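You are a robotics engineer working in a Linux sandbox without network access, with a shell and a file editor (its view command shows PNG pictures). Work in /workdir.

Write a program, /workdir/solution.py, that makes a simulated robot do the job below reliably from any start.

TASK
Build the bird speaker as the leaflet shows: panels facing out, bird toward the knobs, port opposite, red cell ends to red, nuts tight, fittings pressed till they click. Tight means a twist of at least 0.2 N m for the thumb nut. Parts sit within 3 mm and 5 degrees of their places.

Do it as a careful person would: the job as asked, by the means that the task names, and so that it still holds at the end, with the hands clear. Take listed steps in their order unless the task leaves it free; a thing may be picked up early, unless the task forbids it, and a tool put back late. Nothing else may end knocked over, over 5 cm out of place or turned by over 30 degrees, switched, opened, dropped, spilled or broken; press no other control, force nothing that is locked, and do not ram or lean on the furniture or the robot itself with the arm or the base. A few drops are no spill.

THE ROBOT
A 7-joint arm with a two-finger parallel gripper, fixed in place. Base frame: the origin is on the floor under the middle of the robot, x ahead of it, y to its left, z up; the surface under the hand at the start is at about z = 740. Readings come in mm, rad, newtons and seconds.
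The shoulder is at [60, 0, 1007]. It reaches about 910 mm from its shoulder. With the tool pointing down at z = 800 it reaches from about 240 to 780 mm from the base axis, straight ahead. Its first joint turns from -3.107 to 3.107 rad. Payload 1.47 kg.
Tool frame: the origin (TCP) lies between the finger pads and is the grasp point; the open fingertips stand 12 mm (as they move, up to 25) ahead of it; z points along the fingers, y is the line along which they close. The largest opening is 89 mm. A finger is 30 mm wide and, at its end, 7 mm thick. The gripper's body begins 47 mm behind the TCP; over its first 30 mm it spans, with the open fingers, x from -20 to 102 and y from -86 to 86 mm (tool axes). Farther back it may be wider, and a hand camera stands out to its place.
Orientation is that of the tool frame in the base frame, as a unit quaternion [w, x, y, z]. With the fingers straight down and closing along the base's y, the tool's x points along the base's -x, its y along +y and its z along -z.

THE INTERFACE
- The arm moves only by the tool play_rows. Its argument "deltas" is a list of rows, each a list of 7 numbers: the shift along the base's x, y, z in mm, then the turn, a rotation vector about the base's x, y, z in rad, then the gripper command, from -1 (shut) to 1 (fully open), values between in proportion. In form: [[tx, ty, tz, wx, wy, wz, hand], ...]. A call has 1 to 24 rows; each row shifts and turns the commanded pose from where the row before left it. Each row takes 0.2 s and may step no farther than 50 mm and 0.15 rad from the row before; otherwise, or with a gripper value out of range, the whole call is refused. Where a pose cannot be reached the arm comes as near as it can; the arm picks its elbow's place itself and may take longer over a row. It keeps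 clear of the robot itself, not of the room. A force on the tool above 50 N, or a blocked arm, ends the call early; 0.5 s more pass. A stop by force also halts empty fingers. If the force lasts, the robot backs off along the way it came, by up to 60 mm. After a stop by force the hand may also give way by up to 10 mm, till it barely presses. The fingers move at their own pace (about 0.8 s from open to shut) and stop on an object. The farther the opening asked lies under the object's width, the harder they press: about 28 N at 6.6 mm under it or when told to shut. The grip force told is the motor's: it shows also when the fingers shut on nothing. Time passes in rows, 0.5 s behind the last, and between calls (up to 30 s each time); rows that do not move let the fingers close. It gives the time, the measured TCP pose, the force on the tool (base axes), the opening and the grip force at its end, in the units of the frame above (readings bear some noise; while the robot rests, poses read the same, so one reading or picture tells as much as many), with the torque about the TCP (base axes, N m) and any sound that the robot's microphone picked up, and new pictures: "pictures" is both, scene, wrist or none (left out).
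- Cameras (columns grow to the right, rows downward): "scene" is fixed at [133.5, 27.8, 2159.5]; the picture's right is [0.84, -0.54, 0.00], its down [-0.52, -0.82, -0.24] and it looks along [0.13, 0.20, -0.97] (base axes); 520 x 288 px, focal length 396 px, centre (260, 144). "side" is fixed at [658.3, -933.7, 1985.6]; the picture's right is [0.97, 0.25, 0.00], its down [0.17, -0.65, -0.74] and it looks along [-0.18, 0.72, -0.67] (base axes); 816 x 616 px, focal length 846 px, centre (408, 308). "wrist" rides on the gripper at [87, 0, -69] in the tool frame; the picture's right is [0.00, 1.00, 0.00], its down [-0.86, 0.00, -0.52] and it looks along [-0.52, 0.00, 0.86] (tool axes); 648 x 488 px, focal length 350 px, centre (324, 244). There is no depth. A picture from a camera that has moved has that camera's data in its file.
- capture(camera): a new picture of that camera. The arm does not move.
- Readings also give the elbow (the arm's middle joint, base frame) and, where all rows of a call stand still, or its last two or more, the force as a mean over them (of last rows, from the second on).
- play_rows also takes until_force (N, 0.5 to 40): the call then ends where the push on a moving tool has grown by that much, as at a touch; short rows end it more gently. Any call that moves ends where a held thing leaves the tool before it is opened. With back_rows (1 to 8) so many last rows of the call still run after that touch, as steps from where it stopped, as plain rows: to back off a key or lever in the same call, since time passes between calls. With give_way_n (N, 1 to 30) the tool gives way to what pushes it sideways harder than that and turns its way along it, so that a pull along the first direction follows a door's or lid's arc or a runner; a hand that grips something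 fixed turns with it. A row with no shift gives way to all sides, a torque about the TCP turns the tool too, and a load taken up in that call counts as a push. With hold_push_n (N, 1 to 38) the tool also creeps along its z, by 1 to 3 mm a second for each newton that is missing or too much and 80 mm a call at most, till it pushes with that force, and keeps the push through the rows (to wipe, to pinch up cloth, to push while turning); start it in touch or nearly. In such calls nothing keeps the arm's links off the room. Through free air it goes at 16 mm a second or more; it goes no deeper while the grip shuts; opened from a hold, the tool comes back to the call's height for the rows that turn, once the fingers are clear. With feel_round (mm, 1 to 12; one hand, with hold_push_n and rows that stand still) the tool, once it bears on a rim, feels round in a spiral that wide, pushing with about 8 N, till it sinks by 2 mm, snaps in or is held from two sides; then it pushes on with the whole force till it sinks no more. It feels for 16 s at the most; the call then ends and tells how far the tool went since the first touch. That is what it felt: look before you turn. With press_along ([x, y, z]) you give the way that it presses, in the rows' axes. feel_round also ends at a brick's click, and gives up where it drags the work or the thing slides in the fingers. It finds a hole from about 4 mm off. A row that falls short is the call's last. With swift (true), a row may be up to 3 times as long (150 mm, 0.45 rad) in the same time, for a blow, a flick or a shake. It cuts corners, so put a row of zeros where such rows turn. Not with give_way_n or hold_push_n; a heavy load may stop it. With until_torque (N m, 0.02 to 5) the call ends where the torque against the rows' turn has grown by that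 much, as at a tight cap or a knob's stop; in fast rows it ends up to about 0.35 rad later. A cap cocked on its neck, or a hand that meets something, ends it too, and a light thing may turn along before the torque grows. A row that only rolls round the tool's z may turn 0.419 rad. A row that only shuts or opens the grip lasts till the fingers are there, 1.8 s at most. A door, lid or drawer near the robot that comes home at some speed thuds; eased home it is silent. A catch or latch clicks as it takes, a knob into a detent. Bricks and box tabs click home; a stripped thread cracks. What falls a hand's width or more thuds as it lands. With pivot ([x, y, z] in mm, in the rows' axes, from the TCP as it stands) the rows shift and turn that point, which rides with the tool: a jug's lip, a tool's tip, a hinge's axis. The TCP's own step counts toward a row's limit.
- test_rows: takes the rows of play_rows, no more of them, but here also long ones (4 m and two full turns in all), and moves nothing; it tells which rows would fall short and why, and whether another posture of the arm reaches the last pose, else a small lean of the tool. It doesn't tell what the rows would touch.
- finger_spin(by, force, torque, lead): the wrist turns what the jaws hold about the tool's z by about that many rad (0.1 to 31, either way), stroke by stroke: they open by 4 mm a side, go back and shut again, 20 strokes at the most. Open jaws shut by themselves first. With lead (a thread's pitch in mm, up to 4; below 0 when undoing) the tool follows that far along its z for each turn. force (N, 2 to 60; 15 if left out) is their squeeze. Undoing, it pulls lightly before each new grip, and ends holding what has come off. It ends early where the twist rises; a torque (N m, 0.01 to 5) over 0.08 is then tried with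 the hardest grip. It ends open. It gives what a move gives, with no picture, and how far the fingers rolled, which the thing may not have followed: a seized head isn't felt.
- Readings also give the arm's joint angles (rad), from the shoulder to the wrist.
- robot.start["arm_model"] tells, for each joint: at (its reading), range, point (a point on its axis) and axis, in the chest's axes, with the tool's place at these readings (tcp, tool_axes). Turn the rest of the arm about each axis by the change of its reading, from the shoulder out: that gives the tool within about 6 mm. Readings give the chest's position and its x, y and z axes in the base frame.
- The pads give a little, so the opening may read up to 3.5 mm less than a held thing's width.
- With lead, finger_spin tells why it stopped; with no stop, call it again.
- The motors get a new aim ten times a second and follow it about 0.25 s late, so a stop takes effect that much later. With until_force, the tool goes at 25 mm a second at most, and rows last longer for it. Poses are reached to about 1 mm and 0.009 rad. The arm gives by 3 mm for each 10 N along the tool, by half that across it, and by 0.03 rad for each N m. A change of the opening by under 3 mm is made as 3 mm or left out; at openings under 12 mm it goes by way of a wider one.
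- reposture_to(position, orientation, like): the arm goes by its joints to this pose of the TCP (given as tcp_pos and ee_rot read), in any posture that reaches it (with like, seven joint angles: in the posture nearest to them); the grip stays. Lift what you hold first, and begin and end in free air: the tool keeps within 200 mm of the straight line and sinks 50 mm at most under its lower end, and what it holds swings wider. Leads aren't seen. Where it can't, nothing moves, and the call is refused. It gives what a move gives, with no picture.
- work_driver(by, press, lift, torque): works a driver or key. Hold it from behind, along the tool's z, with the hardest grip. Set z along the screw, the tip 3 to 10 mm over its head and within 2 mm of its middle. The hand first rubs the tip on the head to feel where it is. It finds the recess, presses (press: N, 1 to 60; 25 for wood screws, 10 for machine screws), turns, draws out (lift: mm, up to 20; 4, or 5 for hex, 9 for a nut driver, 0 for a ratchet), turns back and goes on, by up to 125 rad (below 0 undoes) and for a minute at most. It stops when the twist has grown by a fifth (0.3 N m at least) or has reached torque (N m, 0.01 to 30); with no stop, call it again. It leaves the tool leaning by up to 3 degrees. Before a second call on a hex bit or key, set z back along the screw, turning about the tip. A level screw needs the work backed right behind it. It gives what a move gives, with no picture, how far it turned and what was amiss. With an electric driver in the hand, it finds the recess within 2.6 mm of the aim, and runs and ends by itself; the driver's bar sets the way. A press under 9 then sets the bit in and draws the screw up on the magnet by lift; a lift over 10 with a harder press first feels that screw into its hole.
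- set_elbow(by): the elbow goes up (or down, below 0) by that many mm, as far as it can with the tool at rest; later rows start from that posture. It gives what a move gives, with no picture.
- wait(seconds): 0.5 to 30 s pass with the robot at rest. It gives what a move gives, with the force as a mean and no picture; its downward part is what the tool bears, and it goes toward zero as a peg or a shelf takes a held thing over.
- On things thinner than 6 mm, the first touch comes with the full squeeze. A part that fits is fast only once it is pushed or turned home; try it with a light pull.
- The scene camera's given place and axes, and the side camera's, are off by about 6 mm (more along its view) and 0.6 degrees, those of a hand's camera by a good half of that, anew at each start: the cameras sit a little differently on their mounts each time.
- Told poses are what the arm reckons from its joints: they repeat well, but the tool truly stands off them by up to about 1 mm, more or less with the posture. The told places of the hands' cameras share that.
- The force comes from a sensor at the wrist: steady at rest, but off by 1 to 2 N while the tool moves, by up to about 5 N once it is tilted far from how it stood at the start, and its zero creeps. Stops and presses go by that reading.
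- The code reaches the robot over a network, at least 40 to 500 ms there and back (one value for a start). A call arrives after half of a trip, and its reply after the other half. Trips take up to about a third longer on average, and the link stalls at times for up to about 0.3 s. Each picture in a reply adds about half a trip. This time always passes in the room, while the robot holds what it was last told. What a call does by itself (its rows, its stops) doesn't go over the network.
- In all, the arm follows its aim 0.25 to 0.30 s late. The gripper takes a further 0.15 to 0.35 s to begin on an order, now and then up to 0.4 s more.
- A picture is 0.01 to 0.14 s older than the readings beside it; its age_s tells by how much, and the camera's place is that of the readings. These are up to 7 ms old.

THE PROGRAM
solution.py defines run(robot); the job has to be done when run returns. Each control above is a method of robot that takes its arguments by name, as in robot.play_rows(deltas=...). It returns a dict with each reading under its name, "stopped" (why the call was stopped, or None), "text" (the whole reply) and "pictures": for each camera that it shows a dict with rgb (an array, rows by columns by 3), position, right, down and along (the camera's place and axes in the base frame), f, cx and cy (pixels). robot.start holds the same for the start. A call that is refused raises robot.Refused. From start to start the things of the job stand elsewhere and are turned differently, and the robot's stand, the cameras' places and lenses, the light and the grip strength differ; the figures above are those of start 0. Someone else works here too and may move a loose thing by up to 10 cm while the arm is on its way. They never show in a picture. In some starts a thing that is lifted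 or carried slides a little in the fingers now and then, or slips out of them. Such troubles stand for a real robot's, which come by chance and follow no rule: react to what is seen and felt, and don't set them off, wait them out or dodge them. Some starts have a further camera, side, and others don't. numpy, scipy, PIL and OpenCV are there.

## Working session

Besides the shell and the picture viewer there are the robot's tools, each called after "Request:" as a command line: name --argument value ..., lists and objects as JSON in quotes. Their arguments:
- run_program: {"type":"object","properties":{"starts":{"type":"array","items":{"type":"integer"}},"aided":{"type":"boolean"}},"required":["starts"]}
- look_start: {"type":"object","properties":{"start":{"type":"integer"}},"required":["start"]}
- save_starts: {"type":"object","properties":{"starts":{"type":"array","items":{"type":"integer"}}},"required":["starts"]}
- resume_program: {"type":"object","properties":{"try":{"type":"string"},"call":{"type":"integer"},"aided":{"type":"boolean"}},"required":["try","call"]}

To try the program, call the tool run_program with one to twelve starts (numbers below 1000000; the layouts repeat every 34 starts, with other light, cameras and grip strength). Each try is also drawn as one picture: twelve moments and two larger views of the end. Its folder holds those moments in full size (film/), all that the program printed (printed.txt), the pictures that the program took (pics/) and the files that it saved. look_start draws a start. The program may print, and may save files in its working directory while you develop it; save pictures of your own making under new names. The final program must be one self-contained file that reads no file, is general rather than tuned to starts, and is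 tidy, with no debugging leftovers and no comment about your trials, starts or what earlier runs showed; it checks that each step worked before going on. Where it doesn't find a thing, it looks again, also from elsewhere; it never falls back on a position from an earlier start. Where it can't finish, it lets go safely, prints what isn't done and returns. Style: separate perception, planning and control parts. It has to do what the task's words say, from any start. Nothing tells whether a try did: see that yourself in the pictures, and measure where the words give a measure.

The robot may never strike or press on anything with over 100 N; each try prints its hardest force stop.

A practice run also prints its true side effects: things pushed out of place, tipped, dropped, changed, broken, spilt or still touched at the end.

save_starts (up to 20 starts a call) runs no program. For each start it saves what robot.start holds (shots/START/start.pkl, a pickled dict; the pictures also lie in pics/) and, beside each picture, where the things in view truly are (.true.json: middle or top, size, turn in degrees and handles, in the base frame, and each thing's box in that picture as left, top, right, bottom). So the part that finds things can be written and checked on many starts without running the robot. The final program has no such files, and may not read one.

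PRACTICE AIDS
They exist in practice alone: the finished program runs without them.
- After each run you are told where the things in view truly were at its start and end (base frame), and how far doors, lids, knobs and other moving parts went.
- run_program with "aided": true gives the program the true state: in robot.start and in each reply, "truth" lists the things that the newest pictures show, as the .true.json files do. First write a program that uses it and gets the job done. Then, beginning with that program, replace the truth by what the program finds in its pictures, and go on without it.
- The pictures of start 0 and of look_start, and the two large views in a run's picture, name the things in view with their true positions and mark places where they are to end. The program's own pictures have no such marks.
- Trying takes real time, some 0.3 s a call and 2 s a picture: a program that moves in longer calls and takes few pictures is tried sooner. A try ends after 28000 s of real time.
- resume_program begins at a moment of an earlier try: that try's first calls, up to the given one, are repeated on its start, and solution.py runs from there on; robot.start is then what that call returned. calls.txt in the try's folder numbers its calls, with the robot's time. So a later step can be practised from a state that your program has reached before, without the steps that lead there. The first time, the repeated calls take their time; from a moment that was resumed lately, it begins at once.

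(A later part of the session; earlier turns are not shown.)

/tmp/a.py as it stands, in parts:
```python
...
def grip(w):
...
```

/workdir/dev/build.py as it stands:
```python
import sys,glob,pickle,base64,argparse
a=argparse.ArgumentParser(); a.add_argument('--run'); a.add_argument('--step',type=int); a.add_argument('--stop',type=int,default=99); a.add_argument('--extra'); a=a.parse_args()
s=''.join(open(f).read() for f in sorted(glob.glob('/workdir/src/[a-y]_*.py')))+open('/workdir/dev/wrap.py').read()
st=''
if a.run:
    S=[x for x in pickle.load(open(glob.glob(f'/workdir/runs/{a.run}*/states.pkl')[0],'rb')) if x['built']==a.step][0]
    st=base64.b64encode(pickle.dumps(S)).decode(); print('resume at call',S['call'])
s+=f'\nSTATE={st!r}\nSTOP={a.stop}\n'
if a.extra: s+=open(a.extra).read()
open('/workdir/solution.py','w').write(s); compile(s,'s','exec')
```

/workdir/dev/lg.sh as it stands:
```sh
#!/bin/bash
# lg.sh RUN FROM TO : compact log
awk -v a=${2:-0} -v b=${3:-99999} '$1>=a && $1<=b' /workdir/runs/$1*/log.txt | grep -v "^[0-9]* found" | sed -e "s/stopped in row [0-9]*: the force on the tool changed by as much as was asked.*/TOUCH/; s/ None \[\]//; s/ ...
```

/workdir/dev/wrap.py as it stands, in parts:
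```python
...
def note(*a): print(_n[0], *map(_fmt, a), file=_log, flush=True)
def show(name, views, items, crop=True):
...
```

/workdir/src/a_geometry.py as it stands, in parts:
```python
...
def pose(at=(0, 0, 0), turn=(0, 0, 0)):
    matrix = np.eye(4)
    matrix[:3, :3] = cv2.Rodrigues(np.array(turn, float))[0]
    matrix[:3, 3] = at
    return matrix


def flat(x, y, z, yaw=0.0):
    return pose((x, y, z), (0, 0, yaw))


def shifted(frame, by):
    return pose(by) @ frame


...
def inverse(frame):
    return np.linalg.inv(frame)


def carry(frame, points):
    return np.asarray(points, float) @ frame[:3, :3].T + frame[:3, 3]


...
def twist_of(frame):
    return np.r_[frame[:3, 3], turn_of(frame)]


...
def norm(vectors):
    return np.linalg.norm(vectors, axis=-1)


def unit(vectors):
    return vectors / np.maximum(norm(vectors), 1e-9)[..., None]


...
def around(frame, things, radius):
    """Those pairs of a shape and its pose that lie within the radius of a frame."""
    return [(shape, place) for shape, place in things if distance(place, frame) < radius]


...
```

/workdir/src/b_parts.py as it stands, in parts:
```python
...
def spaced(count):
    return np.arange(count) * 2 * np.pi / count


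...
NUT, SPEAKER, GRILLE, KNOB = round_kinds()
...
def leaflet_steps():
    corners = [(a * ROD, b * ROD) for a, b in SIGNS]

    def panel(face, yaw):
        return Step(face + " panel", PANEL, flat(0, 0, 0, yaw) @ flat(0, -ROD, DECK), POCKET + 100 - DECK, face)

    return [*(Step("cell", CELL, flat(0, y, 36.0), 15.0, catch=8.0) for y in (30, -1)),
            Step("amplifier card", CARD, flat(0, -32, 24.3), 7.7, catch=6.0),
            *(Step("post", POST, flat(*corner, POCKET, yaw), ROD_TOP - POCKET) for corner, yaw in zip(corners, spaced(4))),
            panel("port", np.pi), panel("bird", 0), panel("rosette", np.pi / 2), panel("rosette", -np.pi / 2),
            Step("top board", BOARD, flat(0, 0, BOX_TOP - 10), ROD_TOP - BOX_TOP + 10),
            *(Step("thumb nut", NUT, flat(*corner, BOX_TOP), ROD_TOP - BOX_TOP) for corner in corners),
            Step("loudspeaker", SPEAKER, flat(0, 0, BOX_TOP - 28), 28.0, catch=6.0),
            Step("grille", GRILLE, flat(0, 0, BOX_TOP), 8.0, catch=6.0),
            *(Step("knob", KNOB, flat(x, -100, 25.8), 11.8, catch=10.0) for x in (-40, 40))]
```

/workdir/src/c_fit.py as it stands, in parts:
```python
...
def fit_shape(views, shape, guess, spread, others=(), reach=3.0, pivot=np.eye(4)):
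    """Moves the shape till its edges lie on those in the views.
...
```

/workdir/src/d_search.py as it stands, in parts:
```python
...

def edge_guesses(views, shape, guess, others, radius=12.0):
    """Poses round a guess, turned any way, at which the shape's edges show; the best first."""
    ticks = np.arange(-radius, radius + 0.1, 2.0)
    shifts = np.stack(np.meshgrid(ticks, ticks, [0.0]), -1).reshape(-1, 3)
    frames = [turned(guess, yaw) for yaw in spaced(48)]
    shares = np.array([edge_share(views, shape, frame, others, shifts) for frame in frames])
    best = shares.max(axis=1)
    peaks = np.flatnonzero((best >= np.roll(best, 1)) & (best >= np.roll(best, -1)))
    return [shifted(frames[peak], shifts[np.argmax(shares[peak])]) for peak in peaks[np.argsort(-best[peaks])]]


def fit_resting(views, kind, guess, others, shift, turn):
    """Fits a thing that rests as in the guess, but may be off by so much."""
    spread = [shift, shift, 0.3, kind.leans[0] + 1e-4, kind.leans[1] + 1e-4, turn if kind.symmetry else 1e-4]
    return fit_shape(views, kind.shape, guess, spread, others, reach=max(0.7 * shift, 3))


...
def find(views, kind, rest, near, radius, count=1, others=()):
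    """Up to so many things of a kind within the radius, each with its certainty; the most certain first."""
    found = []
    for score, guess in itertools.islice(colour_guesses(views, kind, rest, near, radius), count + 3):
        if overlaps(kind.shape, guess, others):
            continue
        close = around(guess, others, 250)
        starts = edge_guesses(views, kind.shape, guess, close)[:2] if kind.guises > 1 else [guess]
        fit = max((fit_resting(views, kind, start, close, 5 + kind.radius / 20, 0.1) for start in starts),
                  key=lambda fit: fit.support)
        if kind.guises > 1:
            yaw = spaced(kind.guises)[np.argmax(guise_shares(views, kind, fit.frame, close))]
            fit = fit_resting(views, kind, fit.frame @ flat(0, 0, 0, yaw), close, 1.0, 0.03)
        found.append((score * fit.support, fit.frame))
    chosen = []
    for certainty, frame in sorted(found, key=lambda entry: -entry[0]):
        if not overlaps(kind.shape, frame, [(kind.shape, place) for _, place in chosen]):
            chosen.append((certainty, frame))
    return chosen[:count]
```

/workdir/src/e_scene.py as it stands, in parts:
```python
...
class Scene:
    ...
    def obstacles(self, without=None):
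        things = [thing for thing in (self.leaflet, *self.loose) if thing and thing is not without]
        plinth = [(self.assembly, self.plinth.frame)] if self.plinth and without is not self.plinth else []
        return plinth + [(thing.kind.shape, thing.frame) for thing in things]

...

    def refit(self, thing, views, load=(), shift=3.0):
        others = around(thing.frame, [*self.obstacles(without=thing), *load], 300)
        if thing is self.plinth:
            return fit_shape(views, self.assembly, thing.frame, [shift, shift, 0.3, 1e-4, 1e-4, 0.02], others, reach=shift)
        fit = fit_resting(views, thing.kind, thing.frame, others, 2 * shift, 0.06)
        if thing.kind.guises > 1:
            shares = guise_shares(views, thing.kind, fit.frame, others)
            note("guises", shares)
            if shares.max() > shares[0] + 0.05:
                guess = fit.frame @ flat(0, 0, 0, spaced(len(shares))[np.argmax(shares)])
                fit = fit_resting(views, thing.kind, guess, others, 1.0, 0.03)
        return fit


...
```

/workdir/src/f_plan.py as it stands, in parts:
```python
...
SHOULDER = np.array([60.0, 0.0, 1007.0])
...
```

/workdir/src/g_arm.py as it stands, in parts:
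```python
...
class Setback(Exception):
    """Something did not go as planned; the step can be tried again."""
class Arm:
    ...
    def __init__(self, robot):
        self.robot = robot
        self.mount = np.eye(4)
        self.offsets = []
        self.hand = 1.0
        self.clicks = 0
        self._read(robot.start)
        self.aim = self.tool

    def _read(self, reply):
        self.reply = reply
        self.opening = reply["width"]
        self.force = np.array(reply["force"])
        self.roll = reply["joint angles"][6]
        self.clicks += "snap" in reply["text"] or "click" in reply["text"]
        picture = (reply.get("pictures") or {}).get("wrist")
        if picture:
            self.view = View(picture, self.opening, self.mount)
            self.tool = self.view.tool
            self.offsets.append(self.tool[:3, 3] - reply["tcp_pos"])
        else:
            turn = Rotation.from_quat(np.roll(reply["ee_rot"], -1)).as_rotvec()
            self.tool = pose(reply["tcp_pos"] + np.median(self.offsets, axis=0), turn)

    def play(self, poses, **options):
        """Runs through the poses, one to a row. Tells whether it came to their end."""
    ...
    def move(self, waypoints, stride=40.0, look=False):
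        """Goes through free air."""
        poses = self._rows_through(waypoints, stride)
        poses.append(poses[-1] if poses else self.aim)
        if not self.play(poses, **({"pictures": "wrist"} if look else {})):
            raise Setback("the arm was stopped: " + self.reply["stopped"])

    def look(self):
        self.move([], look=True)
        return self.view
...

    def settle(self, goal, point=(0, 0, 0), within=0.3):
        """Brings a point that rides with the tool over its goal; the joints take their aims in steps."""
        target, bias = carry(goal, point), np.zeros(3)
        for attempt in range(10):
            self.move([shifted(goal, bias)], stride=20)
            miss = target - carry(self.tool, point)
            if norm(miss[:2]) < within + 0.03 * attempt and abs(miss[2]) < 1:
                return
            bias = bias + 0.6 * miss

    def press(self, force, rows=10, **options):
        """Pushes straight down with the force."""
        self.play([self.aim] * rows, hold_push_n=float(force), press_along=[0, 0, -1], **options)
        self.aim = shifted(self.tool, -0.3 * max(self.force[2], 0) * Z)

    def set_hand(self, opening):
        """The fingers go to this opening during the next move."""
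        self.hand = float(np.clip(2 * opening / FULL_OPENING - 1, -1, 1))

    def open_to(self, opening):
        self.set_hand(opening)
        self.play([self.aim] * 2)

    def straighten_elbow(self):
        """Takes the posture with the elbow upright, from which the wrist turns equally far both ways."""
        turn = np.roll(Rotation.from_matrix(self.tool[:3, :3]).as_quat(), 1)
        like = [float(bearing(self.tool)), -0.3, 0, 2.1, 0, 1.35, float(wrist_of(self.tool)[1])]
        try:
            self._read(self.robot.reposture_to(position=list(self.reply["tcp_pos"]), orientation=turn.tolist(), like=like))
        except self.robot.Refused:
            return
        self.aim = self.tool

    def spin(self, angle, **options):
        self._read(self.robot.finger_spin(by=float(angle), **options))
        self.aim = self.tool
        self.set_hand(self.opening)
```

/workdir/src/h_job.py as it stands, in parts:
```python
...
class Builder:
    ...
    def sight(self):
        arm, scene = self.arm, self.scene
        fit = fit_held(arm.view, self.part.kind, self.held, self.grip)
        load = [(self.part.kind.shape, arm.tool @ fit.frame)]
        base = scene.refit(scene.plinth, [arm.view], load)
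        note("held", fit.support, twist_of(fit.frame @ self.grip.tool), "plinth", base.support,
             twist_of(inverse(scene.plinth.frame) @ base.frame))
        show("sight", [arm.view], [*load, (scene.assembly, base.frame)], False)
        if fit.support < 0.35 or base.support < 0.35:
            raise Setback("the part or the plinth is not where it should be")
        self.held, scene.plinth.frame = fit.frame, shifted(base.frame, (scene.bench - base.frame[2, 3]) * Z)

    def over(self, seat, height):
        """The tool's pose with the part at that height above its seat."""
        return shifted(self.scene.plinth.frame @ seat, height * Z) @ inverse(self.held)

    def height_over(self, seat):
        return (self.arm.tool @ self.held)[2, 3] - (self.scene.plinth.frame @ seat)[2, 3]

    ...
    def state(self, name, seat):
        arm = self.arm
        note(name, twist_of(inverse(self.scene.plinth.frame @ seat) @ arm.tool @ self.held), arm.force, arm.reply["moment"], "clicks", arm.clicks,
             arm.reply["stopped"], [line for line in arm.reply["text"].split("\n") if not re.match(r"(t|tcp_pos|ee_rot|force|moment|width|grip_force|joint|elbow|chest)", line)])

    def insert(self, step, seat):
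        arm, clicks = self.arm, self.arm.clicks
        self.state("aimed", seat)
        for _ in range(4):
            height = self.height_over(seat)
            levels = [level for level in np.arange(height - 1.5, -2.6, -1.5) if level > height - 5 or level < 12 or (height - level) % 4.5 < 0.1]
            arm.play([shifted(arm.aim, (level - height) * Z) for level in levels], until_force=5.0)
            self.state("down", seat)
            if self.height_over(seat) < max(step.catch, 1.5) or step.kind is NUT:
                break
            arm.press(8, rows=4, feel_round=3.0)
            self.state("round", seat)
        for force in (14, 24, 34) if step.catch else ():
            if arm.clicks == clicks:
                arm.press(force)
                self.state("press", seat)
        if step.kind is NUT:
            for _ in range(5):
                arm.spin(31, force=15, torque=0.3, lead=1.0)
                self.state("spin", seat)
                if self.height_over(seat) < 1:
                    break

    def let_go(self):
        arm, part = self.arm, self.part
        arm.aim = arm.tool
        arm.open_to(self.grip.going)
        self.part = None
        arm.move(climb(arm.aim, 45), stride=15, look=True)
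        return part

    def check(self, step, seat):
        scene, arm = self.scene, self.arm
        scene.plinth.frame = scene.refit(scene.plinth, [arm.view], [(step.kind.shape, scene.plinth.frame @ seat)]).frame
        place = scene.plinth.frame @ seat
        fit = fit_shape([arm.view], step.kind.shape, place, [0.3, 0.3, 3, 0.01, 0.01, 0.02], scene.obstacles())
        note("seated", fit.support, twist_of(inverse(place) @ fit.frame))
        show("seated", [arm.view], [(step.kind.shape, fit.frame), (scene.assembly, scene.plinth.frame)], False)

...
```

```bash
cd /workdir && python3 - <<'E'
s=open('src/g_arm.py').read()
s=s.replace('''        self.clicks = 0
        self._read''','''        self.clicks = 0
        self.tare = np.zeros(3)
        self._read''')
s=s.replace('''self.force = np.array(reply["force"])''','''self.force = np.array(reply["force"]) - self.tare''')
s=s.replace('''            raise Setback("the arm was stopped: " + self.reply["stopped"])
''','''            raise Setback("the arm was stopped: " + self.reply["stopped"])
        miss = twist_of(inverse(self.aim) @ self.tool)
        self.aim = self.aim @ pose(0.5 * miss[:3], 0.3 * miss[3:])
''')
a=s.index('    def settle('); b=s.index('    def set_hand')
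s=s[:a]+'''    def settle(self, goal, point=(0, 0, 0), within=0.3):
        """Brings a point that rides with the tool to its goal; the joints take their aims in steps."""
        for attempt in range(8):
            self.move([goal], stride=20)
            miss = carry(goal, point) - carry(self.tool, point)
            if norm(miss[:2]) < within + 0.06 * attempt and abs(miss[2]) < 1:
                break
        self.tare = self.tare + self.force
        self.force = np.zeros(3)

    def press(self, force):
        """Pushes straight down, harder and harder, till something clicks or the force is reached."""
        start, clicks = self.tool, self.clicks
        outward = np.r_[unit(start[:2, 3] - SHOULDER[:2]), 0]
        for _ in range(20):
            goal = force if self.clicks == clicks else 7.0
            if self.force[2] > goal - 1.5:
                break
            sideways = (0.6 * (start - self.tool)[:3, 3] + 0.1 * self.force) * (1, 1, 0)
            depth = np.clip(0.3 * (goal - self.force[2]), 0.5, 1.8)
            if not self.play([shifted(self.aim, sideways - depth * (Z + 0.3 * outward))] * 2):
                break
            note("  push", twist_of(self.tool) [:3] - twist_of(start)[:3], self.force, self.clicks)

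    def relax(self):
        """Takes the load off the tool, so that it does not spring when it lets go."""
        for _ in range(4):
            if norm(self.force) < 4:
                break
            outward = np.r_[unit(self.tool[:2, 3] - SHOULDER[:2]), 0]
            back = 0.25 * (self.force[2] - 2) * (Z + 0.3 * outward) + 0.12 * self.force * (1, 1, 0)
            self.play([shifted(self.aim, back)] * 2)
            note("  relax", self.force)

    def feel_round(self, radius):
        self.play([self.aim] * 4, hold_push_n=8.0, press_along=[0, 0, -1], feel_round=float(radius))
        self.aim = shifted(self.tool, -self.force * (0.15, 0.15, 0.3))

    def rub(self, radius, turn, point):
        """Slides in a small spiral, out and in again, under a light push."""
        phase = np.arange(1, 25) / 24
        sizes, angles = np.sin(np.pi * phase), 6 * np.pi * phase
        centre = carry(self.aim, point)
        rows = [flat(*(centre + radius * size * np.array([np.cos(angle), np.sin(angle), 0])), turn * size * np.sin(0.7 * angle))
                @ shifted(self.aim, -centre) for size, angle in zip(sizes, angles)]
        self.play(rows, hold_push_n=4.0, press_along=[0, 0, -1])
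        self.aim = shifted(self.tool, -self.force * (0.15, 0.15, 0.3))

'''+s[b:]
open('src/g_arm.py','w').write(s)

s=open('src/d_search.py').read()
s=s.replace('''def edge_guesses(views, shape, guess, others, radius=12.0):
    """Poses round a guess, turned any way, at which the shape's edges show; the best first."""''','''def edge_guesses(views, shape, guess, others, yaws, radius=12.0):
    """Poses round a guess, turned by the yaws, at which the shape's edges show; the best first."""''').replace('for yaw in spaced(48)]','for yaw in yaws]').replace('edge_guesses(views, kind.shape, guess, close)','edge_guesses(views, kind.shape, guess, close, spaced(48))')
open('src/d_search.py','w').write(s)

s=open('src/e_scene.py').read()
a=s.index('    def refit(')
b=s.index('        fit = fit_resting(views, thing.kind, thing.frame')
s=s[:a]+'''    def refit_plinth(self, views, load=()):
        """Follows the plinth, which slides when it is pushed. Tells how well the views confirm it."""
        guess, spread = self.plinth.frame, [3, 3, 0.3, 1e-4, 1e-4, 0.02]
        others = around(guess, [*self.obstacles(without=self.plinth), *load], 300)
        fit = fit_shape(views, self.assembly, guess, spread, others)
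        if fit.support < 0.55:
            guess = edge_guesses(views, self.assembly, guess, others, np.linspace(-0.15, 0.15, 15), 16)[0]
            fit = max(fit, fit_shape(views, self.assembly, guess, spread, others), key=lambda fit: fit.support)
        note("plinth", fit.support, twist_of(inverse(self.plinth.frame) @ fit.frame))
        if fit.support > 0.4:
            self.plinth.frame = shifted(fit.frame, (self.bench - fit.frame[2, 3]) * Z)
        return fit.support > 0.4

    def refit(self, thing, views, shift=3.0):
        others = around(thing.frame, self.obstacles(without=thing), 300)
'''+s[b:]
open('src/e_scene.py','w').write(s)

s=open('src/h_job.py').read()
a=s.index('        base = scene.refit(scene.plinth'); b=s.index('    def over(')
s=s[:a]+'''        note("held", fit.support, twist_of(fit.frame @ self.grip.tool))
        found = scene.refit_plinth([arm.view], load)
        show("sight", [arm.view], [*load, (scene.assembly, scene.plinth.frame)], False)
        if fit.support < 0.35 or not found:
            raise Setback("the part or the plinth is not where it should be")
        self.held = fit.frame

'''+s[b:]
a=s.index('    def insert('); b=s.index('        if step.kind is NUT:\n            for')
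s=s[:a]+'''    def sink(self, seat):
        """Goes down till the part bears on something; slowly at first and at last."""
        arm, height = self.arm, self.height_over(seat)
        levels = [level for level in np.arange(height - 1.5, -3.1, -1.5) if level > height - 5 or level < 12 or (height - level) % 4.5 < 0.1]
        arm.play([shifted(arm.aim, (level - height) * Z) for level in levels], until_force=5.0)
        self.state("down", seat)
        return self.height_over(seat)

    def insert(self, step, seat):
        arm = self.arm
        self.state("aimed", seat)
        for attempt in range(6):
            height = self.sink(seat)
            if height < max(step.catch, 1.5) or step.kind is NUT:
                break
            if height > step.mouth - 3 and attempt == 1:
                arm.feel_round(2.5)
            else:
                arm.rub(1.0 + 0.3 * attempt, 0.015 + 0.005 * attempt, self.held[:3, 3])
            self.state("round", seat)
            arm.relax()
        else:
            raise Setback(f"the {step.name} does not go in")
        arm.press(36 if step.catch else 5 if step.kind is NUT else 8)
        self.state("press", seat)
        arm.relax()
'''+s[b:]
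s=s.replace('''        arm.aim = arm.tool
        arm.open_to(self.grip.going)''','''        arm.open_to(self.grip.going)''')
s=s.replace('''        scene.plinth.frame = scene.refit(scene.plinth, [arm.view], [(step.kind.shape, scene.plinth.frame @ seat)]).frame
''','''        scene.refit_plinth([arm.view], [(step.kind.shape, scene.plinth.frame @ seat)])
''')
open('src/h_job.py','w').write(s)
s=open('src/b_parts.py').read()
s=s.replace('7.7, catch=6.0','7.7, catch=5.0')
open('src/b_parts.py','w').write(s)
E
python3 dev/build.py --run 012 --step 7; grep -c . runs/012_start0/calls.txt; tail -2 runs/012_start0/calls.txt | cut -c1-150
```

```text
resume at call 175
192
191 441.5 s play_rows
192 442.8 s play_rows
```

Request:
resume_program --try "012_start0" --call 175 --aided true

```text
start 0: the program ran to its end; ended at 1485 s after 250 calls; force stops 0; side effects: spk tray b is still touched; picture: runs/013_start0/film.png
truly, at the start (base frame, mm): speaker plinth middle [351.0, 387.0, 809.0], turned 163.0 degrees; corner post middle [12.0, 581.0, 796.0], turned -45.0 degrees; corner post middle [91.0, 584.0, 796.0], turned -154.0 degrees; corner post middle [152.0, 522.0, 796.0], turned 104.0 degrees; corner post middle [140.0, 454.0, 796.0], turned -45.0 degrees; bird panel middle [104.0, 631.0, 793.0], turned -45.0 degrees; port panel middle [193.0, 550.0, 793.0], turned -45.0 degrees; rosette panel middle [167.0, 695.0, 793.0], turned -45.0 degrees; rosette panel middle [252.0, 610.0, 793.0], turned -45.0 degrees; top board middle [599.0, 236.0, 761.0], turned -52.0 degrees; small loudspeaker middle [700.0, 169.0, 764.0], turned -52.0 degrees; brass grille middle [643.0, 122.0, 752.0], turned -52.0 degrees; amplifier card middle [484.0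, 200.0, 771.0], turned -52.0 degrees; battery cell middle [548.0, 144.0, 755.0], turned -52.0 degrees; wooden knob middle [594.0, 75.0, 754.0], turned -52.0 degrees; battery cell middle [521.0, 123.0, 755.0], turned -52.0 degrees
truly, at the end (base frame, mm): speaker plinth middle [352.0, 383.0, 809.0], turned 161.0 degrees; corner post middle [274.0, 326.0, 809.0], turned -19.0 degrees; corner post middle [379.0, 290.0, 809.0], turned 71.0 degrees; corner post middle [310.0, 432.0, 809.0], turned -109.0 degrees; corner post middle [416.0, 396.0, 809.0], turned 161.0 degrees; bird panel middle [364.0, 417.0, 811.0], turned 161.0 degrees; port panel middle [326.0, 307.0, 811.0], turned -19.0 degrees; rosette panel middle [400.0, 342.0, 811.0], turned 71.0 degrees; rosette panel middle [289.0, 380.0, 811.0], turned -109.0 degrees; top board middle [345.0, 361.0, 864.0], turned -19.0 degrees; small loudspeaker middle [345.0, 361.0, 859.0], turned -11.0 degrees; brass grille middle [643.0, 122.0, 752.0], turned -52.0 degrees; amplifier card middle [357.0, 396.0, 790.0], turned 161.0 degrees; battery cell middle [345.0, 362.0, 776.0], turned 161.0 degrees; wooden knob middle [593.0, 75.0, 754.0], turned -52.0 degrees; battery cell middle [335.0, 332.0, 776.0], turned 161.0 degrees
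olution.py", line 1314, in take
    raise Setback(f"something is in the way of the {part.kind.name}")
<run_path>.Setback: something is in the way of the grille

built 17
```

```bash
cd /workdir && W=250 dev/lg.sh 013 | grep -v "lift\|panel view"
```

```text
175 ===== 7 port panel t 410.80
181 spot 0.72 [-1.6 -0.7 0.0 | -3 -0 -7] cost 0.40 0.00
185 grip 7.90 27.20 [-0.2 -0.4 0.1] [-0.3 0.1 -0.5 | 4 -4 1]
187 held 0.52 [0.6 -0.0 0.4 | 1 3 1]
187 plinth 0.71 [-1.6 2.6 0.0 | -0 0 -46]
188 held 0.51 [0.5 0.1 0.4 | 1 2 0]
188 plinth 0.70 [-0.1 0.2 0.0 | -0 0 0]
191 aimed [-0.2 -0.1 96.7 | 0 -6 5] [0. 0. 0.] [-0.02 0.05 0.01] c0
193 down [0.2 -0.0 -0.4 | 0 -6 5] [-0.6 0.1 0.6] [-0.04 0.01 0.01] c0 TOUCH
194 push [0.1 0.1 0. ] [-0.1 0.3 3.6] 0
195 push [0.3 0.3 0. ] [-0.3 0.2 5.9] 0
196 push [0.3 0.2 0. ] [-1.1 0.7 7. ] 0
196 press [0.7 1.0 -0.4 | 7 -9 5] [-1.1 0.7 7. ] [0.03 0.22 0.04] c0
197 relax [ 1. -0.1 4.8]
198 relax [-0.2 0.5 3.8]
200 plinth 0.68 [-0.1 0.3 0.1 | -0 0 -1]
200 seated 0.80 [-0.0 0.0 -0.1 | -1 -1 5]
200 ===== 8 bird panel t 457.50
201 spot 0.52 [-2.0 0.9 -0.0 | -5 -0 8] cost 0.18 0.00
205 grip 7.90 27.90 [ 0. -0. 0.1] [-0.1 -0.2 -0.3 | 1 -2 4]
208 held 0.73 [1.0 0.1 0.3 | -1 5 1]
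208 plinth 0.68 [0.6 -0.9 -0.2 | -0 -0 2]
209 held 0.86 [2.2 0.1 0.3 | -3 4 1]
209 plinth 0.69 [-0.4 0.4 -0.2 | -0 -0 1]
217 aimed [-0.5 0.5 96.9 | 2 0 2] [0. 0. 0.] [-0.01 0.05 0.01] c0
219 down [-0.3 -0.5 0.3 | -6 -1 4] [-0.1 -0.2 0.8] [0.01 0.08 -0.01] c0 TOUCH
220 push [0.1 0.1 0. ] [-1.3 -1. 4.8] 0
221 push [ 0. -0.1 -0.1] [-0. -0.8 4.5] 0
222 push [ 0.1 -0.1 -0.1] [-0.9 -1.3 7.2] 0
222 press [-0.6 -0.5 0.2 | -6 1 2] [-0.9 -1.3 7.2] [0.04 0.4 -0.03] c0
223 relax [ 0.4 -0.7 4.3]
224 relax [0.5 0. 2.8]
226 plinth 0.66 [0.3 0.2 -0.2 | -0 -0 -1]
226 seated 0.87 [-0.0 0.0 0.6 | -0 -1 2]
226 ===== 9 rosette panel t 500.80
228 spot 0.78 [-1.6 0.1 -0.0 | 5 0 -6] cost 0.10 0.00
232 grip 7.90 28.30 [0.1 0. 0. ] [0.2 -0.0 0.5 | 1 2 -1]
234 held 0.86 [0.0 0.1 -0.6 | -0 -1 1]
234 plinth 0.71 [-0.3 -0.3 -0.2 | 0 0 -1]
235 held 0.86 [0.0 0.1 -0.7 | -0 -0 2]
235 plinth 0.70 [0.2 0.3 -0.2 | 0 0 -1]
239 aimed [-0.4 0.1 96.9 | 1 4 4] [0. 0. 0.] [-0.01 0.07 0.01] c0
241 down [-0.1 0.4 -0.2 | 1 4 4] [0.1 0.2 2.8] [-0.09 0.09 0.02] c0
242 push [0.1 0. 0. ] [0.2 0.7 5. ] 0
243 push [ 0.4 -0.1 0. ] [0.2 0.8 6.3] 0
244 push [0.3 0.1 0. ] [ 0. -1.2 9.5] 0
244 press [-0.6 1.1 -0.2 | 5 6 1] [ 0. -1.2 9.5] [-0.36 0.11 0.03] c0
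245 relax [-0.4 -1.3 6.3]
246 relax [ 0.2 -1.2 4.3]
247 relax [-0.4 -0.5 3.1]
249 plinth 0.67 [-0.2 0.1 -0.2 | 0 0 2]
249 seated 0.81 [-0.0 0.0 0.2 | -1 -1 3]
249 ===== 10 rosette panel t 540.80
250 spot 0.85 [0.5 0.6 -0.0 | 2 -0 -1] cost 1.09 0.75
254 grip 7.90 27.80 [ 0. -0.1 -0.1] [-0.1 -0.5 -0.3 | -1 1 1]
257 held 0.80 [0.4 0.0 0.2 | -1 2 2]
257 plinth 0.67 [0.4 -0.2 -0.0 | 0 -0 3]
258 held 0.75 [0.5 0.0 0.2 | -1 6 2]
258 plinth 0.64 [-0.3 -0.0 -0.1 | 0 -0 0]
264 aimed [-0.4 -0.4 97.7 | 0 1 0] [0. 0. 0.] [-0.06 -0.01 0.03] c0
266 down [-0.4 -0.1 -0.1 | 0 1 0] [-0.2 -0.3 1.2] [-0.03 -0.04 0.04] c0 TOUCH
267 push [0.2 0. 0. ] [-1.3 -1.9 5.3] 0
268 push [ 0. -0.2 -0.2] [-0.5 -0.4 4.2] 0
269 push [-0.3 -0.1 -0.2] [ 0. -1.3 6.2] 0
270 push [ 0. -0.3 -0.2] [-1.3 -1.7 8.1] 0
270 press [-0.3 -0.2 -0.3 | -0 -3 0] [-1.3 -1.7 8.1] [0.02 -0.04 0.06] c0
271 relax [-0.9 -0.9 6.2]
272 relax [-0.3 -0.1 4.2]
273 relax [0.4 1. 3.1]
275 plinth 0.63 [-0.0 0.4 -0.2 | -0 -0 -1]
275 seated 0.81 [0.0 0.0 0.5 | -2 1 2]
275 ===== 11 top board t 584.60
276 spot 0.79 [-1.0 -0.2 -0.2 | 0 -0 -3] cost 0.06 0.00
280 grip 50.80 27.10 [-0.5 -0.3 0.1] [0.5 0.5 -0.6 | -1 2 -1]
282 held 0.85 [-0.3 0.3 0.4 | 0 3 -1]
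282 plinth 0.78 [-0.5 -0.0 -0.1 | 0 -0 -2]
283 held 0.84 [-0.3 0.3 0.4 | 1 3 -1]
283 plinth 0.77 [-0.0 0.0 -0.1 | 0 -0 0]
287 aimed [0.0 -0.1 21.0 | -0 -2 -1] [0. 0. 0.] [0.0 0.06 0.02] c0
288 down [0.1 -0.3 -0.2 | -0 -2 -1] [-0.2 -0.3 1.2] [0.06 0.04 0.01] c0 TOUCH
289 push [-0.4 -0.4 0. ] [-0.2 0.2 4.4] 0
290 push [-0.3 -0.3 0. ] [-0.5 -1. 5.6] 0
291 push [-0.4 -0.5 -0.1] [-0.2 -0.3 6.8] 0
291 press [-0.3 -0.1 -0.2 | -1 -6 2] [-0.2 -0.3 6.8] [-0.01 0.05 0.01] c0
292 relax [-0.6 -1.1 5.7]
293 relax [ 0. -0.6 2.6]
295 plinth 0.70 [0.3 -0.1 0.0 | 0 -0 1]
295 seated 0.86 [0.2 0.0 -0.7 | 1 -3 -3]
295 ===== 12 thumb nut t 617.00
296 spot 0.52 [-0.0 -0.7 0.0 | -0 -0 -0] cost 1.02 0.00
300 grip 25.60 27.90 [-0.8 -0.1 0.2] [-0.1 0.2 0.2 | -2 1 0]
302 held 0.56 [-0.2 -0.1 -0.3 | 0 -2 -0]
302 plinth 0.70 [0.3 0.1 -0.6 | 0 -0 -2]
303 held 0.59 [-0.1 -0.0 -0.3 | 0 -2 -0]
303 plinth 0.71 [0.2 0.0 -0.7 | 0 -0 0]
306 aimed [0.0 -0.1 11.4 | 2 -3 -5] [0. 0. 0.] [0.0 0.01 0.03] c0
307 down [-0.5 -0.6 5.7 | 2 -3 -5] [ 0.1 -0.4 0.5] [-0.01 0.0 0.02] c0 TOUCH
308 push [0. 0. 0.] [ 1.9 -1.8 2.5] 0
309 push [0. 0. 0.] [ 1.4 -2.6 4.3] 0
309 press [-0.5 -0.6 5.7 | 2 -3 -5] [ 1.4 -2.6 4.3] [-0.01 0.06 0.04] c0
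310 relax [1.9 0.1 3.5]
311 spin [-0.3 -0.6 4.9 | 23 3 -2630] [ 0.2 -0.1 0.4] [0.02 0.04 0.01] c0 None ['fingers rolled: 18.326' 'strokes: 7']
312 spin [0.3 -0.8 3.6 | 18 -12 -2634] [0.1 0.1 0.4] [-0.01 0.02 0.01] c0 None ['fingers rolled: 15.708' 'strokes: 6']
313 spin [-0.2 -0.6 2.5 | -7 -15 595] [0.1 0. 0.3] [0.0 0.02 0.01] c0 the twist at the wrist rose to the torque asked for ['fingers rolled: 3.7' 'strokes: 4' 'stopped: the twist at the wrist rose to the torque asked for']
314 spin [-0.5 -0.6 1.7 | -3 -13 -412] [0.1 0.3 0.7] [-0.04 0.04 0.0] c0 the twist at the wrist rose to the torque asked for ['fingers rolled: 3.944' 'strokes: 6' 'stopped: the twist at the wrist rose to the torque asked for']
315 spin [-0.4 -0.6 1.7 | -3 -13 -461] [-0. 0. 0.3] [0.0 0.01 0.01] c0 the twist at the wrist rose to the torque asked for ['fingers rolled: 0.017' 'strokes: 2' 'stopped: the twist at the wrist rose to the torque asked for']
317 plinth 0.72 [-0.3 -0.4 -0.4 | 0 -0 2]
317 seated 0.45 [-0.2 -0.1 0.5 | 1 -3 0]
317 ===== 13 thumb nut t 864.50
318 spot 0.49 [-0.8 -0.6 0.0 | -0 -0 -0] cost 1.01 0.00
322 grip 25.60 27.70 [ 0.1 -0.1 0. ] [0.1 -0.2 -0.3 | 2 -1 -2]
324 held 0.70 [0.3 -0.0 0.3 | 0 -3 0]
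324 plinth 0.70 [0.1 0.2 -0.8 | 0 -0 -4]
325 held 0.70 [0.5 0.1 0.3 | 0 -5 0]
325 plinth 0.69 [0.1 0.2 -0.8 | 0 -0 -0]
327 aimed [0.1 0.3 10.9 | -1 -5 1] [0. 0. 0.] [-0.03 0.0 0.01] c0
328 down [0.3 -0.3 8.2 | -1 -5 1] [-0.1 0. -0.2] [-0.03 -0.01 0.01] c0 TOUCH
329 push [-0.2 0.1 -1.3] [ 0. -0.2 0. ] 0
330 push [ 0. -0.5 -2.7] [0.2 0.3 0.6] 0
331 push [ 0. -0.5 -2.7] [-0.3 -0.4 3.1] 0
332 push [ 0. -0.5 -2.7] [-0.8 -1.4 4.8] 0
332 press [-0.4 -0.3 5.5 | 0 1 1] [-0.8 -1.4 4.8] [-0.04 0.01 -0.01] c0
333 relax [-0.7 -1.2 4.9]
334 relax [-0.2 -0.5 3.2]
335 spin [-0.3 -0.1 3.7 | 17 2 -2627] [0. 0. 0.4] [-0.03 0.0 0.01] c0 None ['fingers rolled: 18.326' 'strokes: 7']
336 spin [0.1 -0.1 2.2 | 21 -15 -2632] [0.1 0.2 0.1] [-0.05 0.02 0.0] c0 None ['fingers rolled: 15.708' 'strokes: 6']
337 spin [-0.1 -0.3 1.8 | -5 -4 601] [ 0.3 0.1 -0.1] [-0.04 0.05 0.01] c0 the twist at the wrist rose to the torque asked for ['fingers rolled: 3.7' 'strokes: 4' 'stopped: the twist at the wrist rose to the torque asked for']
338 spin [0.3 -0.2 1.3 | -7 -8 498] [-0.1 0. -0.1] [-0.03 -0.01 0.0] c0 the twist at the wrist rose to the torque asked for ['fingers rolled: 3.194' 'strokes: 4' 'stopped: the twist at the wrist rose to the torque asked for']
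339 spin [0.8 -0.1 1.3 | -9 -9 485] [ 0.1 0.2 -0.3] [-0.04 0.02 0.01] c0 the twist at the wrist rose to the torque asked for ['fingers rolled: 0.017' 'strokes: 2' 'stopped: the twist at the wrist rose to the torque asked for']
341 plinth 0.66 [0.4 -0.7 -0.3 | 0 -0 0]
341 seated 0.74 [-0.1 -0.0 0.9 | -0 -2 -0]
341 ===== 14 thumb nut t 1093.00
342 spot 0.53 [-0.7 -1.0 0.0 | -0 -0 0] cost 0.99 0.00
346 grip 25.60 27.60 [0. 0.2 0.2] [-0.0 -0.4 0.2 | 1 -2 2]
348 held 0.73 [-0.3 -0.0 -0.3 | 0 1 -0]
348 plinth 0.66 [-0.3 -0.3 -0.3 | 0 0 -3]
349 held 0.65 [-0.3 -0.1 -0.4 | 0 1 0]
349 plinth 0.61 [-0.4 0.1 -0.4 | 0 -0 -1]
350 aimed [0.0 -0.2 11.2 | 2 1 1] [0. 0. 0.] [-0.04 0.03 0.0] c0
351 down [0.0 -0.2 9.0 | 2 1 1] [-0.2 -0.7 0.2] [0.0 0.03 0.01] c0 TOUCH
352 push [-0.3 -0.6 -0.9] [0.4 0.2 0.2] 0
353 push [-0.3 -0.6 -1.6] [ 0.3 -0.7 1.7] 0
354 push [-0.5 -0.8 -3.7] [-1. -2.4 0.9] 0
355 push [-0.4 -0.8 -3.7] [-1.7 -3.5 4.3] 0
355 press [-0.8 0.2 5.3 | 3 2 1] [-1.7 -3.5 4.3] [-0.13 0.15 0.01] c0
356 relax [ 0.5 -0.3 0.6]
357 spin [-1.3 0.0 1.1 | -7 -17 3138] [-0.1 0. 0.3] [-0.05 0.02 0.01] c0 None ['fingers rolled: 18.85' 'strokes: 7']
358 spin [-1.1 -0.2 -2.2 | -8 9 3122] [-0.2 0.1 0.5] [-0.07 0.0 0.0] c0 None ['fingers rolled: 15.708' 'strokes: 6']
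362 plinth 0.73 [1.0 -0.1 -0.3 | -0 -0 2]
362 seated 0.56 [-0.1 -0.1 -1.1 | 0 -1 -0]
362 ===== 15 thumb nut t 1261.70
364 spot 0.54 [-1.1 -1.0 -0.0 | -0 -0 0] cost 0.95 0.00
370 grip 25.60 27.50 [-0.2 0. 0.5] [-0.5 -0.1 -1.1 | 2 -0 -6]
372 held 0.72 [-0.0 0.0 1.0 | -0 -0 0]
372 plinth 0.67 [-0.3 0.1 -0.2 | -0 -0 2]
373 held 0.67 [0.1 -0.0 0.9 | 0 -0 0]
373 plinth 0.70 [0.0 0.1 -0.1 | -0 0 -1]
374 aimed [0.1 -0.3 10.8 | -0 -6 3] [0. 0. 0.] [-0.08 0.03 0.0] c0
375 down [-0.3 -0.5 7.8 | -0 -6 3] [0. 0.1 0. ] [-0.11 0.03 0.01] c0 TOUCH
376 push [ 0. 0. -1.1] [0.3 0.2 0. ] 0
377 push [ 0.3 -0.4 -2.2] [ 0.1 -1.2 0.1] 0
378 push [ 0.3 -0.4 -2.2] [ 1. -2.1 1.9] 0
379 push [ 0.2 -0.5 -2.2] [ 2. -0.9 3.2] 0
380 push [ 0.2 -0.5 -2.2] [ 1.4 -1.6 5. ] 0
380 press [-0.4 -1.1 5.6 | -4 -9 1] [ 1.4 -1.6 5. ] [-0.2 0.03 0.03] c0
381 relax [ 0.5 -2.9 4. ]
382 relax [ 0.6 -2.9 3.9]
383 relax [1.8 2. 2.2]
384 spin [-0.2 -1.0 1.8 | 16 12 -2624] [-0.1 0.1 0.1] [-0.1 0.02 -0.01] c0 None ['fingers rolled: 18.326' 'strokes: 7']
385 spin [0.3 -0.8 -0.9 | 20 -10 -2626] [-0.1 -0.1 0.2] [-0.08 0.02 0.0] c0 None ['fingers rolled: 15.708' 'strokes: 6']
387 plinth 0.68 [-0.5 0.2 -0.3 | -0 0 1]
387 seated 0.58 [0.0 -0.1 -0.6 | 1 -0 -0]
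387 ===== 16 loudspeaker t 1425.10
389 spot 0.81 [-0.6 -0.8 -0.2 | 0 -0 0] cost 1.76 0.00
395 grip 52.70 28.10 [0.1 0. 0.1] [-0.3 0.1 -0.3 | -0 2 -5]
397 held 0.73 [-0.3 0.0 0.2 | -0 6 -0]
397 plinth 0.63 [0.1 0.2 -0.3 | 0 0 0]
398 held 0.70 [-0.2 -0.0 0.2 | -0 5 0]
398 plinth 0.66 [0.2 -0.2 -0.5 | 0 0 -0]
403 aimed [0.5 -0.1 29.6 | 2 -1 -1] [0. 0. 0.] [-0.06 -0.02 0.02] c0
404 down [-0.2 -0.3 -1.2 | -0 -0 -3] [ 0.2 -0.1 1.4] [-0.1 -0.01 0.0] c0
405 push [0.1 0.2 0. ] [0.6 0.5 4.4] 0
406 push [0.2 0.4 0. ] [-0.8 -0.3 8.8] 0
407 push [ 0.3 0.5 -0.1] [-1.2 1.3 8.9] 0
408 push [ 0.3 0.5 -0.1] [ 0.4 0.2 12.5] 0
409 push [ 0.2 0.5 -0.2] [ 0.4 -0.1 15.7] 0
410 push [ 0.2 0.5 -0.3] [-0.8 0.4 19.1] 0
411 push [ 0.1 0.4 -0.3] [ 1. 1. 19.6] 0
412 push [ 0.1 0.4 -0.3] [-0.5 1.9 23.1] 0
413 push [ 0.1 0.4 -0.5] [-0.2 -0.4 26.9] 0
414 push [ 0.1 0.3 -0.5] [ 0.3 0.7 28.3] 0
415 push [ 0. 0.3 -0.8] [ 0.6 1.3 31.2] 0
416 push [ 0. 0.3 -0.8] [-0.8 -0.5 35.7] 0
416 press [1.2 0.1 -2.0 | 2 -23 -3] [-0.8 -0.5 35.7] [-0.17 0.19 -0.18] c0
417 relax [ 1.2 3.7 19. ]
418 relax [ 1.1 3.1 12.5]
419 relax [1.1 3. 9.4]
420 relax [-0.4 2. 6.6]
422 plinth 0.65 [-0.1 0.1 -0.3 | 0 -0 -0]
422 seated 0.78 [0.0 -0.1 -0.9 | 1 0 0]
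422 ===== 17 grille t 1476.90
423 spot 0.73 [-0.9 -1.1 -0.0 | -0 -0 -0] cost 1.22 0.00
425 Traceback (most recent call last): File "solution.py" line 1505 in run try: b.run() ~~~~~^^ File "solution.py" line 1438 in run self.do(step) ~~~~~~~^^^^^^ File "solution.py" line 1423 in do goal = self.fetch(part twins(step.kind scene.plinth.fra
```

```bash
cd /workdir && ls runs/002_start1/pics runs/003_start1/pics | tr '\n' ' ' | cut -c1-600; ls v pics | tr '\n' ' ' | cut -c1-900; python3 dev/ov.py 013 422 423 -s .6
```

```text
runs/002_start1/pics: 000_scene.json 000_scene.png 000_side.json 000_side.png 000_wrist.json 000_wrist.png 002_wrist.json 002_wrist.png 004_wrist.json 004_wrist.png 007_wrist.json 007_wrist.png 009_wrist.json 009_wrist.png 012_wrist.json 012_wrist.png 014_wrist.json 014_wrist.png 016_wrist.json 016_wrist.png 019_wrist.json 019_wrist.png 021_wrist.json 021_wrist.png 025_wrist.json 025_wrist.png 027_wrist.json 027_wrist.png 029_wrist.json 029_wrist.png 032_wrist.json 032_wrist.png 034_wrist.json 034_wrist.png 038_wrist.json 038_wrist.png 041_wrist.json 041_wrist.png 043_wrist.json 043_wrist.png 
pics:  v: leaf.png m1.png m2.png side_a.png side_b.png 
```

View /workdir/v/m.png

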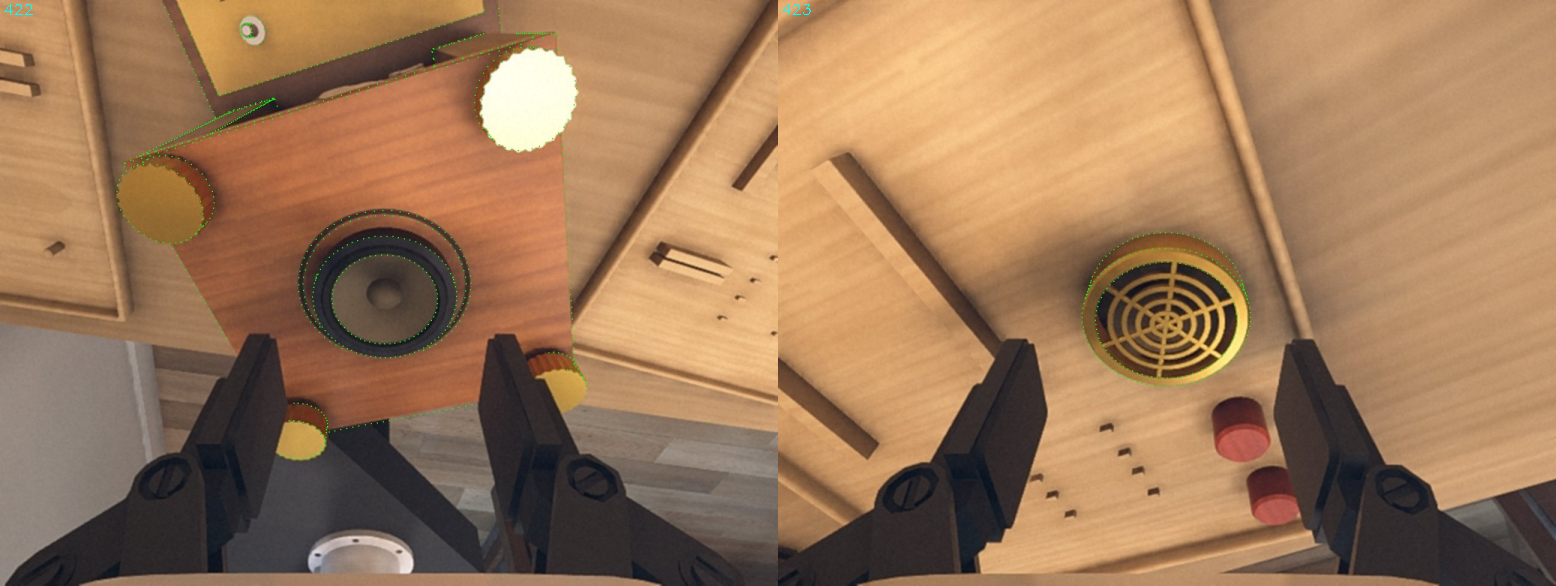

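```bash
cd /workdir && python3 -c "
import cv2; i=cv2.imread('v/leaf.png'); print(i.shape); s=1300/i.shape[1]; cv2.imwrite('v/m.png',cv2.resize(i,None,fx=s,fy=s,interpolation=cv2.INTER_AREA))"
```

```text
(1380, 1440, 3)
```

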